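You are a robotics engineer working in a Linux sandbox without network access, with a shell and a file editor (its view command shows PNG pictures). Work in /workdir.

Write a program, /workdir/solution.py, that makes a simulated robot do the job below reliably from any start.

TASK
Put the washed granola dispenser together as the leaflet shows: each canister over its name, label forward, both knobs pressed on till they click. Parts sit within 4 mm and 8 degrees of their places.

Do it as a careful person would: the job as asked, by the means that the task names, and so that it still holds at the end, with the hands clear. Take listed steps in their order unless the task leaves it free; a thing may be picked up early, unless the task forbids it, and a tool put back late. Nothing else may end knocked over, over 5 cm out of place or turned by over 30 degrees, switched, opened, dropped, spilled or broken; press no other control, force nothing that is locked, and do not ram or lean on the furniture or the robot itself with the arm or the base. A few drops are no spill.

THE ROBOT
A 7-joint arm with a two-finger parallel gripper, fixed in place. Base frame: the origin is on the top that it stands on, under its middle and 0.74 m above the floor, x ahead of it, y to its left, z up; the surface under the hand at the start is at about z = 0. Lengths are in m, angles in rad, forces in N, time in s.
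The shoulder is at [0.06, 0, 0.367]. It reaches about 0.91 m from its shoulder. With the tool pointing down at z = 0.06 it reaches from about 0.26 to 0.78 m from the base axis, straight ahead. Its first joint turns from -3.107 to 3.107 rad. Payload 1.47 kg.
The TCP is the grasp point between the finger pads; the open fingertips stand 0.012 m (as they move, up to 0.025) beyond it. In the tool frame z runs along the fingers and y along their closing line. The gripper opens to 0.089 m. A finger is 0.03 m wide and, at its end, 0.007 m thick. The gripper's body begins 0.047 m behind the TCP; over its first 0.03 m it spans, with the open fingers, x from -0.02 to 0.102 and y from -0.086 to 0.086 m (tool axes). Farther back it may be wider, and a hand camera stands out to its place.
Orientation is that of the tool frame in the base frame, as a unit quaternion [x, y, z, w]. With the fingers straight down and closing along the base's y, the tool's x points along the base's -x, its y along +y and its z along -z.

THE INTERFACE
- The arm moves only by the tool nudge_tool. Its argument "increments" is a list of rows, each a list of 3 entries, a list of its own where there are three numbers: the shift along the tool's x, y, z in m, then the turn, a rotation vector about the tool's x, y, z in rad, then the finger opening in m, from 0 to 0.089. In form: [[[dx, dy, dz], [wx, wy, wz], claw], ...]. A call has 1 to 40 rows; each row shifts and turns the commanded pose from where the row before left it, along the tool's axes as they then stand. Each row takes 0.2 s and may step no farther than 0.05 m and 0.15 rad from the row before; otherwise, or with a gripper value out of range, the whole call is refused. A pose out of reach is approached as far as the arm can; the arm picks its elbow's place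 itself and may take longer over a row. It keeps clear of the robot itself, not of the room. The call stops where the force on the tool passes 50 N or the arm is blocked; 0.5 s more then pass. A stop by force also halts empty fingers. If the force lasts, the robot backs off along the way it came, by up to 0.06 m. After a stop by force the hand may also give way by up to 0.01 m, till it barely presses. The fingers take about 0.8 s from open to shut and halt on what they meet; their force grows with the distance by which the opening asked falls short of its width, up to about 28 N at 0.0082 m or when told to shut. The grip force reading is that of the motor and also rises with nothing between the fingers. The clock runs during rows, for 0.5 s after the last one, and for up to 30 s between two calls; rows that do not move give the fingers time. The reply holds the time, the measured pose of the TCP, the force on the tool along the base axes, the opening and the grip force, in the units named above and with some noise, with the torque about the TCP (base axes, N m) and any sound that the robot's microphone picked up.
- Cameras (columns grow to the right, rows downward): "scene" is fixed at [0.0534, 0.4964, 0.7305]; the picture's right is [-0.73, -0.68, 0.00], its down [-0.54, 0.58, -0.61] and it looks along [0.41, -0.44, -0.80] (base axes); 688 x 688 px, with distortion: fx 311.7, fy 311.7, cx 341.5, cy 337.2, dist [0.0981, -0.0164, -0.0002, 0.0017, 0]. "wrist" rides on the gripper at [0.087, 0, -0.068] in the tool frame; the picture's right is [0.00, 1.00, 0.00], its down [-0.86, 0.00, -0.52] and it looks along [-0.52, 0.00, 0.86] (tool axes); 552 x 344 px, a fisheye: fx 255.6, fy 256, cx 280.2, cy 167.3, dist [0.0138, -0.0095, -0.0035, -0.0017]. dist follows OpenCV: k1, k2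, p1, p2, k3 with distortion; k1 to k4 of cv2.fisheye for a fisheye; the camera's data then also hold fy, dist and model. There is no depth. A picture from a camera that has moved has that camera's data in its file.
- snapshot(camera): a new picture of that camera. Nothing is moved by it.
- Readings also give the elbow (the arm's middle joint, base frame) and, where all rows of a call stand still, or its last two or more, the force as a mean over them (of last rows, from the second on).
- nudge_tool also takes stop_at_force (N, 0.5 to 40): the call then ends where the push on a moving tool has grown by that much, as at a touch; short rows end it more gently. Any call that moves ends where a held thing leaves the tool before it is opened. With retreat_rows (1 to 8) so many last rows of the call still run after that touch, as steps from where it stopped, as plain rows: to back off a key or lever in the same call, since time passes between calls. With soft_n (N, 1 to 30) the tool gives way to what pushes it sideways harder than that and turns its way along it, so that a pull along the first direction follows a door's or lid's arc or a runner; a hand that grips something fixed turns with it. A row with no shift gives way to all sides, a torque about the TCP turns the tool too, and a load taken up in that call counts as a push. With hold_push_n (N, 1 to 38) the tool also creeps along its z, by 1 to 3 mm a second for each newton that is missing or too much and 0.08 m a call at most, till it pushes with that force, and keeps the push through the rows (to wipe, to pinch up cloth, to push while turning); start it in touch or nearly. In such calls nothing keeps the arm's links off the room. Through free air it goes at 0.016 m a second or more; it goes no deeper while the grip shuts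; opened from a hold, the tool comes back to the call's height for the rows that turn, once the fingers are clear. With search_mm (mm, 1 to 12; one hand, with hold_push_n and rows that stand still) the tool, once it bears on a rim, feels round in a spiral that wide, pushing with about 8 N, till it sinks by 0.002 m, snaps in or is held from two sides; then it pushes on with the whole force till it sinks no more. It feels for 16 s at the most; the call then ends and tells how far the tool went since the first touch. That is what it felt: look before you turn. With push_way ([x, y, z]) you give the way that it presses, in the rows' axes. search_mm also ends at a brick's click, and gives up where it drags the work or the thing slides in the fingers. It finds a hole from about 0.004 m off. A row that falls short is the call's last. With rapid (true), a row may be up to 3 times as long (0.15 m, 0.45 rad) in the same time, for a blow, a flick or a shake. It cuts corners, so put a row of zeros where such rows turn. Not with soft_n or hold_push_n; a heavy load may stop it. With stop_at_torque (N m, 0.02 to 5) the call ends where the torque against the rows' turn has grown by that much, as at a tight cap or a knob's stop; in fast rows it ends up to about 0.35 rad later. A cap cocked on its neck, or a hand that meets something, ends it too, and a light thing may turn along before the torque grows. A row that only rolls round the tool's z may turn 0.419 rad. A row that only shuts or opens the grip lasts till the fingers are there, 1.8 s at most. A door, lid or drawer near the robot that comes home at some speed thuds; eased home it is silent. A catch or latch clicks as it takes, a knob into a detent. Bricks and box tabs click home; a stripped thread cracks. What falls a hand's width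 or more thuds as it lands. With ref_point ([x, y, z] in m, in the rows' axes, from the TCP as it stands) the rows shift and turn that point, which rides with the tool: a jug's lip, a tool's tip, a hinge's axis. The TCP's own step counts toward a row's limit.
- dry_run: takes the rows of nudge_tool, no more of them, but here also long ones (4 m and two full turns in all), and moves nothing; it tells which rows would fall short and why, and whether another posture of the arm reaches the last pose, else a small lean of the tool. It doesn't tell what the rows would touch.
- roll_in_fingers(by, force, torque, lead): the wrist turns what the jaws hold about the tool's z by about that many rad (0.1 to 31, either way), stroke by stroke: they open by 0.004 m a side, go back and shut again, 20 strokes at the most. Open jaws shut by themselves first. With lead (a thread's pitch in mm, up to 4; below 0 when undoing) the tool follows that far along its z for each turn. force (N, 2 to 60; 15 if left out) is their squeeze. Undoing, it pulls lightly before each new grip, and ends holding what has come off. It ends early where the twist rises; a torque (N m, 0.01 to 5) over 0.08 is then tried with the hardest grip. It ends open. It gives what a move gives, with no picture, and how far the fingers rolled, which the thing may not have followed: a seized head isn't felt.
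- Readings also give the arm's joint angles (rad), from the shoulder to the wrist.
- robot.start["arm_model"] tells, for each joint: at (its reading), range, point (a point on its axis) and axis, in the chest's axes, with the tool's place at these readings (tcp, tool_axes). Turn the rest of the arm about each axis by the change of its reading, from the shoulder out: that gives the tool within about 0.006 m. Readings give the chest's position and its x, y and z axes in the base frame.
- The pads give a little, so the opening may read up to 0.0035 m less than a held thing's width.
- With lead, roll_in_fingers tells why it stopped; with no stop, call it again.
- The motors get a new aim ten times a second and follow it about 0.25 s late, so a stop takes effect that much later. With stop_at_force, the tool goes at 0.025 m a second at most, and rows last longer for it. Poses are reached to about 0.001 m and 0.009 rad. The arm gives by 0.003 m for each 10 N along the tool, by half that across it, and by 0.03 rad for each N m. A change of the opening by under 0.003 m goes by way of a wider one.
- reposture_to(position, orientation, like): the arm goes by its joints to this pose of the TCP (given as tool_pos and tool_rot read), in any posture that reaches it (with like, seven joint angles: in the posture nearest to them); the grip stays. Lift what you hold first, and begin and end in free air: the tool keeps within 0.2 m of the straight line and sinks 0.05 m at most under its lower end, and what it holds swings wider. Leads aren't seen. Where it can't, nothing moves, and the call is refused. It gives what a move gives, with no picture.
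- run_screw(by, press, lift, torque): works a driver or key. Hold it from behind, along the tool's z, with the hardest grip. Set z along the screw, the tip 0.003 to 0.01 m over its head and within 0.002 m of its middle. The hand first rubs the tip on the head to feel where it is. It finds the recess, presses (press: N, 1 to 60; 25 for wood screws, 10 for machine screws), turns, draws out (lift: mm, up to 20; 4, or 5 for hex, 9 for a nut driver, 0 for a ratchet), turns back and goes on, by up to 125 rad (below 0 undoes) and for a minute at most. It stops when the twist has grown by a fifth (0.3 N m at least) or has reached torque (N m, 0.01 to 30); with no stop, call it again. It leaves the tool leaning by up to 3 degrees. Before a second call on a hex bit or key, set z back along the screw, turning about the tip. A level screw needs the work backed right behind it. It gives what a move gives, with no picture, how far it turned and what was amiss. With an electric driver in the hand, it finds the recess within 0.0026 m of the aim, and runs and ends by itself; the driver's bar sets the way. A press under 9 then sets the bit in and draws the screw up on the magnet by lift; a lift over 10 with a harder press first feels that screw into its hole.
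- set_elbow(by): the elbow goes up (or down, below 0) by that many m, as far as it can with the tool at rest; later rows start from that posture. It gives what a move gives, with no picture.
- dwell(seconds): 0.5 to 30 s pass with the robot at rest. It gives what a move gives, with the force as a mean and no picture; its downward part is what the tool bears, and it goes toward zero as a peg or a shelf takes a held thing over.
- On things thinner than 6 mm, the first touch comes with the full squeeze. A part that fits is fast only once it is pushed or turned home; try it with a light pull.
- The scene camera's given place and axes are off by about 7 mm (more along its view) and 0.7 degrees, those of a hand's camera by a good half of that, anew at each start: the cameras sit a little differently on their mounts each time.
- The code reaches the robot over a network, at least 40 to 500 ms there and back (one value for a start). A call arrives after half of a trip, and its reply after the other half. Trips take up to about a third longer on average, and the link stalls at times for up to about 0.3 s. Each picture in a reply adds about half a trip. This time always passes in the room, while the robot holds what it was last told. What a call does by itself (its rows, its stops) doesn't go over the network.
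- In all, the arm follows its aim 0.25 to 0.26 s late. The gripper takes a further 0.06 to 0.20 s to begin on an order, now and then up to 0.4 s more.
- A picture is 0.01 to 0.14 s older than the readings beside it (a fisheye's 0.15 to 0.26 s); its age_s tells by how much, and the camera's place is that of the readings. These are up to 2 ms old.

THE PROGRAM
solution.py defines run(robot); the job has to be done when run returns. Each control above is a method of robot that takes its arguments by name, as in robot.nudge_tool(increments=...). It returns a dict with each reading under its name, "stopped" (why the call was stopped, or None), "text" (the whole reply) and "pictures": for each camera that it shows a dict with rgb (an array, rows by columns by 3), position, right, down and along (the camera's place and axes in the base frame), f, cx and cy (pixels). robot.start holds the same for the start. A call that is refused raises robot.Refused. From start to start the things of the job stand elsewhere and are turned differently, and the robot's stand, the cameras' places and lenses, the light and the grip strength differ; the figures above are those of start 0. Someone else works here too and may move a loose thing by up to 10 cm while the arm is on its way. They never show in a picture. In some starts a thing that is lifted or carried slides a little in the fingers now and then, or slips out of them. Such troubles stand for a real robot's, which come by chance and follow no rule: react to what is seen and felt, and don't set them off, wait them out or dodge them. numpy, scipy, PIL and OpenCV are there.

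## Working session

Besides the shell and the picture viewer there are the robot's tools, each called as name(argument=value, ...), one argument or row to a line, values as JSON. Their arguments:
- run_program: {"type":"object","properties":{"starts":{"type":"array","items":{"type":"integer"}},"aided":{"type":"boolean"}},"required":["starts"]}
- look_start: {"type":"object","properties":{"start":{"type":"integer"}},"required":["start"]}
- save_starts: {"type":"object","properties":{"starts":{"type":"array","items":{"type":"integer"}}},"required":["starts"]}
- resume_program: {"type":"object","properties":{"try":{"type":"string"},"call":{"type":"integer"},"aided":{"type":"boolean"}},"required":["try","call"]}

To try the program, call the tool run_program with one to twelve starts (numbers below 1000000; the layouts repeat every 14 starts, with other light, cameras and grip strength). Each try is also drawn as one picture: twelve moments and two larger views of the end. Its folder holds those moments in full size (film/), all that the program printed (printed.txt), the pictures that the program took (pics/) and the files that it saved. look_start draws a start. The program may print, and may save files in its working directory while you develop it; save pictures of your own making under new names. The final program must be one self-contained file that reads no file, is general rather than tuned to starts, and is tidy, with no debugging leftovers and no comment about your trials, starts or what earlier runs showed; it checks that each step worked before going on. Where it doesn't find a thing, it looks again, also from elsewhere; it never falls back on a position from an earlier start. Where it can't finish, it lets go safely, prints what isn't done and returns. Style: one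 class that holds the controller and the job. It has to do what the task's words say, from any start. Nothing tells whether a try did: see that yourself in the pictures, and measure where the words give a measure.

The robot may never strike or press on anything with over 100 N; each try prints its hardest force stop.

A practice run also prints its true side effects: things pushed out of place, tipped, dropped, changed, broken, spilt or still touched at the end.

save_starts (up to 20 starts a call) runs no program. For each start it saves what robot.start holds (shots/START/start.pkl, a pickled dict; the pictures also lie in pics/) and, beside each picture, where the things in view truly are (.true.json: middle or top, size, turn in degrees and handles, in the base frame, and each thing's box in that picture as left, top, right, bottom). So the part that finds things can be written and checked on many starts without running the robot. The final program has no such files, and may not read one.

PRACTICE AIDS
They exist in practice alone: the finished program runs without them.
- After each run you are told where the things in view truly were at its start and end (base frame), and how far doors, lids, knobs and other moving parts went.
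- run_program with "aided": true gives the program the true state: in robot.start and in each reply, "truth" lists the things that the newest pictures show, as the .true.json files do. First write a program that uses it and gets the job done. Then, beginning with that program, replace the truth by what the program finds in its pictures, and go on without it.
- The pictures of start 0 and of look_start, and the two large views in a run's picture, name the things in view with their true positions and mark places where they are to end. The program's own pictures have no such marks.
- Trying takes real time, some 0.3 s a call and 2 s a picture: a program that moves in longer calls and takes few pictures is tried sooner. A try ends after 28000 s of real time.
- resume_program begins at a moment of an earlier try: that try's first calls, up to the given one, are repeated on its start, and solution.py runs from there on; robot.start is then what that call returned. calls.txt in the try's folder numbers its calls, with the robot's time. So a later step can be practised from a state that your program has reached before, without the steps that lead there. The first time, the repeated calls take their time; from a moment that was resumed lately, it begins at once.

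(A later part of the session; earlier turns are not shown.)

View /workdir/runs/017_start20/film.png

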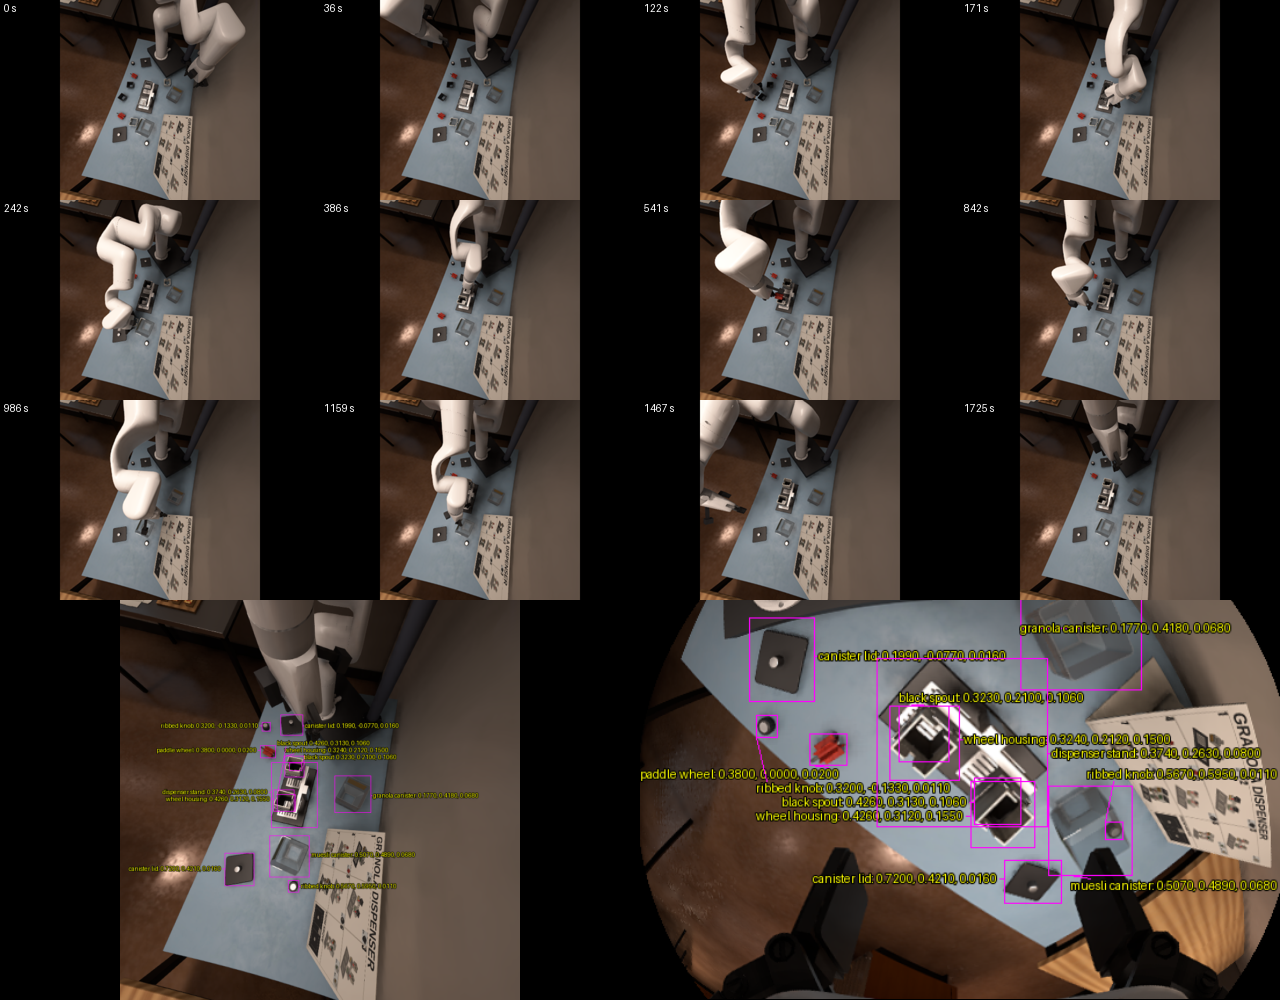

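```bash
cd /workdir && wc -l src/*.py && cat src/a_geometry.py
```

```text
  417 src/a_geometry.py
  534 src/b_vision.py
  852 src/c_job.py
 1803 total
"""Assembles the granola dispenser: spouts, housings, wheels, knobs, canisters, lids."""
import re
from collections import Counter
from functools import cache
from itertools import product
from types import SimpleNamespace

import cv2
import numpy as np
from scipy.ndimage import gaussian_filter1d
from scipy.optimize import least_squares
from scipy.sparse.csgraph import dijkstra
from scipy.spatial import ConvexHull
from scipy.spatial.transform import Rotation

MM = 0.001
X, Y, Z = np.eye(3)


# ---------------------------------------------------------------- poses (4 x 4 matrices)

def pose(position=(0, 0, 0), turn=(0, 0, 0)):
    """A pose from a position and a rotation vector."""
    matrix = np.eye(4)
    matrix[:3, :3] = Rotation.from_rotvec(np.array(turn, float)).as_matrix()
    matrix[:3, 3] = position
    return matrix


def pose_from_axes(position, x, y, z):
    matrix = np.eye(4)
    matrix[:3] = np.column_stack([x, y, z, position])
    return matrix


def shifted(matrix, shift):
    """The pose (or poses) moved along the base axes."""
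    moved = np.array(matrix)
    moved[..., :3, 3] += shift
    return moved


def inverse(matrix):
    return np.linalg.inv(matrix)


def transform(matrix, points):
    return np.asarray(points) @ matrix[:3, :3].T + matrix[:3, 3]


def transform_each(matrices, points):
    """The same points at each of many poses."""
    return points @ matrices[:, :3, :3].transpose(0, 2, 1) + matrices[:, None, :3, 3]


def turn_of(matrix):
    return Rotation.from_matrix(matrix[..., :3, :3]).as_rotvec()


def yaw_of(matrix):
    return np.arctan2(matrix[1, 0], matrix[0, 0])


def gap_between(first, second):
    """Distance and angle between two poses."""
    change = inverse(first) @ second
    return np.linalg.norm(change[:3, 3]), np.linalg.norm(turn_of(change))


def unit(vectors):
    vectors = np.asarray(vectors, float)
    return vectors / (np.linalg.norm(vectors, axis=-1, keepdims=True) + 1e-12)


def wrapped(angles):
    return (angles + np.pi) % (2 * np.pi) - np.pi


def generators_of(twists):
    """Twists (shift, turn) as 4 x 4 matrices."""
    generators = np.zeros(np.shape(twists)[:-1] + (4, 4))
    generators[..., :3, 3] = twists[..., :3]
    generators[..., :3, :3] = np.cross(np.eye(3), twists[..., None, 3:])
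    return generators


def spins(count):
    return [pose(turn=Z * 2 * np.pi * k / count) for k in range(count)]


def boxes(*limits):
    """Boxes given as (x0, x1, y0, y1, z0, z1) in mm, as low and high corners in m."""
    spans = np.sort(np.array(limits, float).reshape(-1, 3, 2), axis=2)
    return spans.transpose(0, 2, 1) * MM


def box_points(solids, spacing):
    """Points on the faces of boxes."""
    points = []
    for low, high in solids:
        ticks = [np.linspace(a, b, int(np.ceil((b - a) / spacing)) + 1) for a, b in zip(low, high)]
        grid = np.array(list(product(*ticks)))
        points.append(grid[(np.isclose(grid, low) | np.isclose(grid, high)).any(axis=1)])
    return np.concatenate(points)


def distance_to_boxes(points, place, solids):
    """Signed distance from points to the nearest of some boxes that stand at a pose."""
    x, y, z = np.moveaxis((points - place[:3, 3]) @ place[:3, :3], -1, 0)
    nearest = np.full(points.shape[:-1], np.inf)
    for low, high in solids:
        out = [np.abs(along - (a + b) / 2) - (b - a) / 2 for along, a, b in zip((x, y, z), low, high)]
        inside = np.minimum(np.maximum(np.maximum(out[0], out[1]), out[2]), 0)
        nearest = np.minimum(nearest, np.sqrt(sum(np.maximum(side, 0) ** 2 for side in out)) + inside)
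    return nearest


# ---------------------------------------------------------------- the robot's shape

FULL_OPENING = 0.089
PEDESTAL = boxes((-141, 141, -132, 216, 62, 101), (-115, 115, -75, 155, 0, 62), (-160, -60, 120, 220, 0, 1200))
BASE_COLUMN_RADIUS = 0.07


def fingertip_reach(opening):
    """How far the fingertips stand beyond the TCP."""
    return np.interp(opening, [0.02, 0.036, 0.058, 0.07, 0.089], [0.025, 0.0245, 0.0216, 0.0188, 0.0123])


def finger_boxes(opening):
    half, tip = opening / 2 / MM, fingertip_reach(opening) / MM
    return boxes(*[limits for s in (-1, 1) for limits in (
        (-15, 15, s * half, s * (half + 7), tip - 10, tip),
        (-15, 15, s * half, s * (half + 11.5), tip - 45, tip - 10))])


def palm_boxes(opening):
    """The gripper behind its fingers: linkages, body, the box on its back and the camera."""
    half, tip = opening / 2 / MM, fingertip_reach(opening) / MM
    knuckle = np.interp(half, [0, 12, 29, 45], [52, 63, 75, 86])
    return boxes(*[limits for s in (-1, 1) for limits in (
        (-14, 14, s * max(half - 8, 0), s * (half + 24), tip - 62, tip - 45),
        (-9, 9, s * 20, s * knuckle, -85, tip - 60))],
        (-25, 25, -51, 51, -90, -46), (-35, 35, -48, 48, -150, -90), (-58, -30, -18, 18, -120, -78),
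        (72, 106, -15, 15, -100, -62), (35, 75, -8, 8, -128, -90))


@cache
def hand_points(opening):
    """Points that cover the palm, and points that cover the fingers."""
    return box_points(palm_boxes(opening), 0.025), box_points(finger_boxes(opening), 0.015)


# ---------------------------------------------------------------- the parts
# A part's origin is the middle of its foot as it lies on the table, its front is -y.
# A wheel's origin is the middle of its vanes, and its long shaft end points to the front.

CUP_X, CUP_Y, CUP_RIM = 0.072, -0.0018, 0.135
TABLE_HALF_X, TABLE_HALF_Y = 0.65, 0.348
STEPS = ("spout", "housing", "wheel", "knob", "canister", "lid")

HULLS = {
    "pedestal": PEDESTAL,
    "stand": boxes((-145, 145, -74, 74, 0, 14), (-106, -38, -36, 32, 86, 135), (38, 106, -36, 32, 86, 135),
                   (-88, -56, 29, 45, 120, 160), (56, 88, 29, 45, 120, 160),
                   (-100, 100, 32, 53, 104, 123), (-18, 18, 35, 67, 0, 123)),
    "leaflet": boxes((-210, 210, 0, 193, 0, 70), (-210, 210, 35, 180, 70, 140),
                     (-210, 210, 72, 168, 140, 205), (-210, 210, 107, 156, 205, 268)),
    "spout": boxes((-29, 29, -29, 29, 20, 38), (-21, 21, -21, 21, 0, 20)),
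    "housing": boxes((-29, 29, -29, 29, 0, 50)),
    "wheel": boxes((-22, 22, -24, 24, -19.5, 19.5), (-4, 4, -50, 30, -4, 4)),
    "knob": boxes((-17, 17, -17, 17, 0, 21)),
    "canister": boxes((-52, 52, -52, 52, 30, 135), (-36, 36, -36, 36, 0, 30)),
    "lid": boxes((-52, 52, -52, 52, 0, 12), (-12, 12, -12, 12, 12, 31)),
}
SYMMETRY = {"table": 2, "stand": 1, "leaflet": 1,
            "spout": 4, "housing": 2, "wheel": 1, "knob": 24, "canister": 1, "lid": 4}

HULL_POINTS = {kind: box_points(hull, 0.015) for kind, hull in HULLS.items() if kind != "pedestal"}
HULL_CORNERS = {kind: box_points(hull, 2) for kind, hull in HULLS.items()}
OPEN_ROOM = 0.03

# Where each part ends, from the middle of its cup, and the part whose place it follows.
SEATS = {
    "spout": pose((0, 0, 0.0867)),
    "housing": pose((0, 0, 0.125)),
    "wheel": pose((0, 0, 0.15)),
    "knob": pose((0, -0.035, 0.15), X * np.pi / 2),
    "canister": pose((0, 0, 0.164)),
    "lid": pose((0, 0, 0.292)),
}
SUPPORTS = {"wheel": "housing", "knob": "housing", "canister": "housing", "lid": "canister"}
# How far from its seat a part is measured in the fingers, and from where it feels its way in.
HOVER = {"spout": 0.055, "housing": 0.06, "wheel": 0.075, "knob": 0.055, "canister": 0.06, "lid": 0.05}
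ENTRY = {"spout": 0.006, "housing": 0.016, "wheel": 0.05, "knob": 0.021, "canister": 0.016, "lid": 0.013}
# How far short of its seat a part is already guided by it.
LAST_BIT = {"spout": 0.002, "housing": 0.004, "wheel": 0.006, "canister": 0.004, "lid": 0.003}
# The table in front of the stand, which the hand sweeps when it brings a knob.
KNOB_ROOM = boxes((-170, 170, -330, 0, -10, 10))
# How much wider than a part the fingers are when they come to it, and when they leave it on the stand.
SLACK, RELEASE = 0.024, 0.013
# Where a part is tried, in turn, when it meets the rim of its seat.
PROBES = [np.zeros(3)] * 2 + [radius * spin[:3, 0] for radius, count in ((0.0011, 6), (0.0022, 8)) for spin in spins(count)]


def nearest_twin(kind, place, like):
    """Of the poses that a part's symmetry makes the same, the one most like another pose."""
    return min((place @ spin for spin in spins(SYMMETRY[kind])), key=lambda twin: gap_between(twin, like)[1])


def misfit(kind, place, seat):
    """Distance and angle between a part and its seat; wheels and knobs may stand at any turn."""
    distance, angle = gap_between(nearest_twin(kind, place, seat), seat)
    axis = {"wheel": 1, "knob": 2}.get(kind)
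    return distance, angle if axis is None else np.arccos(np.clip(place[:3, axis] @ seat[:3, axis], -1, 1))


def is_seated(thing, seat):
    distance, angle = misfit(thing.kind, thing.pose, seat)
    return distance < 0.0036 and angle < 0.1


def room_between(first, second):
    """The gap between two things; below 0 if they overlap."""
    return min(distance_to_boxes(transform(a.pose, HULL_POINTS[a.kind]), b.pose, HULLS[b.kind]).min()
               for a, b in ((first, second), (second, first)))


def without(things, *gone):
    return [thing for thing in things if not any(thing is other for other in gone)]


# ---------------------------------------------------------------- grasps

APPROACHES = np.radians(np.arange(-176, 180, 8))
PAD_SHIFTS, PAD_DEPTHS = np.arange(-30, 31, 2) * MM, np.arange(-12, 41) * MM
CAMERA_IN_TOOL = np.array([0.087, 0, -0.068])


def patch(*rectangles):
    """Points that fill rectangles (x0, x1, z0, z1) in mm, in the plane y = 0."""
    return box_points(boxes(*[(x0, x1, 0, 0, z0, z1) for x0, x1, z0, z1 in rectangles]), 0.002)


def inside_pad(distance, enough):
    """The worth of a point at a distance from the pad's edge: the farther in, the safer the hold."""
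    return np.interp(distance, [0, 0.001, enough], [0, 0.35, 1])


def grip_site(kind, heading, centre, width, faces, barred=(), floors=(), cost=0.0, roll=0.0):
    """A place where the fingers can pinch a part, with the worth of each approach, shift and depth.

    Its frame lies at `centre` in the part's, turned by `heading`; the fingers close along its y on
    `faces` and keep out of `barred`. On the stand they stay over `floors` (normal, height). A part
    that is gripped with a `roll` about the frame's x is fitted with that roll undone. In mm and degrees."""
    level = pose(np.array(centre) * MM, Z * np.radians(heading))
    frame = level @ pose(turn=X * np.radians(roll))
    unroll = level @ inverse(frame)
    face, bars = (patch(*spans) - Z * centre[2] * MM if spans else np.zeros((0, 3)) for spans in (faces, barred))
    outline = transform(inverse(frame), box_points(HULLS[kind], 0.006))
    weight = np.exp(-0.5 * (np.linalg.norm(face, axis=1) / 0.016) ** 2)
    z = np.column_stack([np.sin(APPROACHES), 0 * APPROACHES, -np.cos(APPROACHES)])
    x, worth = np.cross(Y, z), []
    for across, along in zip(x, z):
        aside, behind = zip(*[(np.abs(points @ across - PAD_SHIFTS[:, None]), PAD_DEPTHS[:, None] - points @ along)
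                              for points in (face, bars, outline)])
        cover = inside_pad(0.015 - aside[0], 0.01) * weight @ inside_pad(behind[0], 0.018).T
        blocked = (1.0 * (aside[1] < 0.0165) @ (behind[1] > -0.0015).T
                   + 1.0 * (aside[2] < 0.018) @ (behind[2] > 0.036).T + (behind[2] > 0.058).any(axis=1))
        worth.append(cover * (blocked == 0))
    worth = np.array(worth) * (1 - 5 * np.abs(PAD_SHIFTS)[:, None] - 4 * np.maximum(PAD_DEPTHS - 0.018, 0))
    return SimpleNamespace(frame=frame, width=width * MM, x=x, z=z, worth=worth / worth.max(), cost=cost,
                           unroll=unroll, on_rim=len(barred) > 1,
                           floors=[np.array([*normal, -height * MM]) @ unroll for normal, height in floors])


def between(inner, outer, low, high):
    """Two rectangles, one on each side of the middle."""
    return [(-outer, -inner, low, high), (inner, outer, low, high)]


GRIP_SITES = {
    "spout": [grip_site("spout", 0, (0, 0, 33), 58, [(-26, 26, 28.5, 38.4)], floors=[(Z, 23)]),
              grip_site("spout", 0, (0, 26.6, 33), 4.5, [(-24, 24, 28.5, 38.4)],
                        between(23, 31, 20, 38.4) + [(-31, 31, 20, 25)], [(Z, 23)], cost=2.5)],
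    "housing": [grip_site("housing", 90, (0, 0, 33), 58, [(-29, 29, 0, 50)], floors=[(Z, 17)]),
                grip_site("housing", 0, (0, 0, 33), 58, between(8, 29, 0, 50), floors=[(Z, 37)], cost=0.5),
                grip_site("housing", 90, (27.5, 0, 40), 3, [(-26, 26, 0, 50)], between(25, 31, 0, 50), [(Z, 17)], cost=1),
                grip_site("housing", 0, (0, 27.5, 40), 3, between(7, 26, 0, 50), between(25, 31, 0, 50), [(Z, 37)], cost=1.5)],
    "wheel": [grip_site("wheel", 90, (0, -33, 0), 8, [(-16, 7, 0, 0)], [(8, 58, -22, 22)], [(-Y, 31.5), (Z, -18)],
                        cost=abs(roll) / 40, roll=roll) for roll in (0, -18, 18, -34, 34, -50, 50)]
    + [grip_site("wheel", 90, (0, 0, 0), 44, [(-22, 22, 0, 0)], floors=[(Z, 30)], cost=0.5)],
    "knob": [grip_site("knob", 0, (0, 0, 10), 35, [(0, 0, 2, 18)], floors=[(Z, 2)])],
    "canister": [grip_site("canister", 90 * k, (x, y, 118), 3, [(-42, 42, 70, 135)], between(44, 54, 60, 135))
                 for k, (x, y) in enumerate(((0, 51), (51, 0), (0, -51), (-51, 0)))]
    + [grip_site("canister", 90 * k, (0, 0, 6), 64, [(-31, 31, 0, 12)], [(-52, 52, 19, 70)], [(Z, 50)]) for k in (0, 1)],
    "lid": [grip_site("lid", heading, (0, 0, 21), 23.5, [(0, 0, 12, 29)], [(-75, 75, 0, 12.5)])
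            for heading in (0, 22.5, 45, 67.5)],
}


def level_under(place, height=0.0):
    """The plane just over a level surface, in the frame of a part at a pose."""
    return place[2] - (0, 0, 0, height + 0.002)


def grasps_at(site, floors):
    """The best grasp (the tool's pose in the part's frame, cost) for each approach that stays over some planes."""
    worth = site.worth
    for floor in floors:
        normal, offset = (floor @ site.frame)[:3], (floor @ site.frame)[3]
        across, along = (site.x @ normal)[:, None, None], (site.z @ normal)[:, None, None]
        lowest = (offset + across * PAD_SHIFTS[:, None] + along * PAD_DEPTHS - 0.015 * np.abs(across)
                  - 0.045 * np.maximum(along, 0) - abs(normal[1]) * (site.width + SLACK + 0.014) / 2)
        worth = np.where((lowest > -1e-4) & (along < 0.45), worth, 0)
    found = []
    for x, z, values in zip(site.x, site.z, worth):
        shift, depth = np.unravel_index(values.argmax(), values.shape)
        tcp = x * PAD_SHIFTS[shift] + z * (PAD_DEPTHS[depth] - fingertip_reach(site.width))
        for flip in (1, -1) if values.max() > 0.04 else ():
            found.append((site.frame @ pose_from_axes(tcp, flip * x, flip * Y, z),
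                          site.cost + 3 * (1 - values.max()) ** 2))
    return found


def way_out(tools, rise, way, length):
    """For each tool pose, a path that rises a little, goes along a way and, if that is long, up."""
    paths = np.repeat(tools[:, None], 5, axis=1)
    paths[:, 1:, :3, 3] += 0.006 * rise[..., None, :] + length * way[..., None, :] * np.array([[0], [0.5], [1], [1]])
    paths[:, 4, 2, 3] += 2 * max(length - 0.04, 0)
    return paths


def fitting_cost(kind, grasp):
    """How ill a grasp suits the fitting: the hand should stand upright and the camera see the part."""
    lean = np.arccos(np.clip(-grasp[2, 2], -1, 1))
    overhead = unit(transform(grasp, CAMERA_IN_TOOL) - Z * HULLS[kind][..., 2].max() / 2)[2]
    if kind == "knob":
        return 2 * (1 - overhead)
    if kind == "wheel":
        return 2 * (lean - 0.15) ** 2 + (8 if grasp[1, 0] < 0 else 0)
    return 1.5 * lean ** 2 + 4 * max(0.5 - overhead, 0)


# ---------------------------------------------------------------- the arm's kinematics

def arm_from(start):
    model = start["arm_model"]
    chest = pose_from_axes(start["chest position"], *start["chest axes"])
    points, axes = transform(chest, model["point"]), unit(np.array(model["axis"]) @ chest[:3, :3].T)
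    return SimpleNamespace(
        at=np.array(model["at"]), limits=np.array(model["range"]), points=points, axes=axes,
        screws=generators_of(np.hstack([np.cross(points, axes), axes])),
        tool=chest @ pose_from_axes(model["tcp"], *model["tool_axes"]))


def forward(arm, joints):
    """Tool poses, joint points and joint axes for rows of joint angles."""
    angles = (np.atleast_2d(joints) - arm.at)[..., None, None]
    chain = np.eye(4) + np.sin(angles) * arm.screws + (1 - np.cos(angles)) * (arm.screws @ arm.screws)
    for k in range(1, 7):
        chain[:, k] = chain[:, k - 1] @ chain[:, k]
    points, axes = ((chain[..., :3, :3] @ vectors[..., None])[..., 0] for vectors in (arm.points, arm.axes))
    return chain[:, 6] @ arm.tool, points + chain[..., :3, 3], axes


def solve_joints(arm, targets, seeds=None, rounds=30):
    """Joint angles for tool poses, with the elbow on top, and whether each pose is reached."""
    if seeds is None:
        wrist = targets[:, :3, 3] - 0.25 * targets[:, :3, 2] - arm.points[0]
        seeds = np.tile([0, 0.2, 0, 1.7, 0, 1.2, 0], (len(targets), 1))
        seeds[:, 0] = np.arctan2(wrist[:, 1], wrist[:, 0])
        rest = inverse(forward(arm, seeds)[0]) @ targets
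        seeds[:, 6] = np.arctan2(rest[:, 1, 0] - rest[:, 0, 1], rest[:, 0, 0] + rest[:, 1, 1])
    joints = np.array(seeds, float)
    for _ in range(rounds):
        tools, points, axes = forward(arm, joints)
        turn = targets[:, :3, :3] @ tools[:, :3, :3].transpose(0, 2, 1)
        axis = turn[:, [2, 0, 1], [1, 2, 0]] - turn[:, [1, 2, 0], [2, 0, 1]]
        angle = np.arctan2(np.linalg.norm(axis, axis=1), turn.trace(axis1=1, axis2=2) - 1)
        error = np.hstack([targets[:, :3, 3] - tools[:, :3, 3], 0.3 * angle[:, None] * unit(axis)])
        if np.abs(error).max() < 1e-4:
            break
        jacobian = np.concatenate([np.cross(axes, tools[:, None, :3, 3] - points), 0.3 * axes], axis=2)
        jacobian[:, 2] = 0
        normal = jacobian.transpose(0, 2, 1) @ jacobian + 1e-4 * np.eye(6)
        step = (jacobian @ np.linalg.solve(normal, error[..., None]))[..., 0]
        joints += step * np.minimum(1, 0.3 / (np.abs(step).max(axis=1, keepdims=True) + 1e-9))
        joints[:, 3] = np.maximum(joints[:, 3], 0.45)
    joints[:, 6] = wrapped(joints[:, 6])
    return joints, (np.linalg.norm(error, axis=1) < 0.001) & (joint_room(arm, joints).min(axis=1) > 0.07)


def joint_room(arm, joints):
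    return np.minimum(joints - arm.limits[:, 0], arm.limits[:, 1] - joints)


def posture_cost(arm, joints):
    """High near joint limits, with the arm stretched or with the wrist straight."""
    room = joint_room(arm, joints)
    return (4 * (np.maximum(0.5 - room, 0) ** 2).sum(axis=1) + 4 * np.maximum(0.9 - joints[:, 3], 0) ** 2
            + 3 * np.maximum(0.5 - np.abs(joints[:, 5]), 0) ** 2 + 0.1 * joints[:, 4] ** 2)


def arm_spheres(arm, joints):
    """Centres and radii of spheres that cover the arm from the elbow to the flange."""
    tools, points, axes = forward(arm, joints)
    elbow, wrist = points[:, 3], points[:, 5]
    hinge, forearm, bend = axes[:, 3], axes[:, 4], axes[:, 5]
    spheres = [(elbow + side * hinge, 0.062) for side in (-0.09, -0.02, 0.04)]
    spheres += [(wrist - back * forearm + side * hinge, radius)
                for back, side, radius in ((0.3, -0.075, 0.065), (0.25, -0.045, 0.06), (0.2, -0.015, 0.055))]
    spheres += [(wrist - back * forearm + side * bend, radius) for back, side, radius in (
        (0.15, 0, 0.05), (0.1, -0.008, 0.048), (0.05, -0.018, 0.048), (0, -0.022, 0.048), (0, 0.032, 0.05))]
    spheres += [(tools[:, :3, 3] - back * tools[:, :3, 2], 0.047) for back in (0.265, 0.22, 0.17)]
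    centres, radii = zip(*spheres)
    return np.stack(centres, 1), np.array(radii)
```

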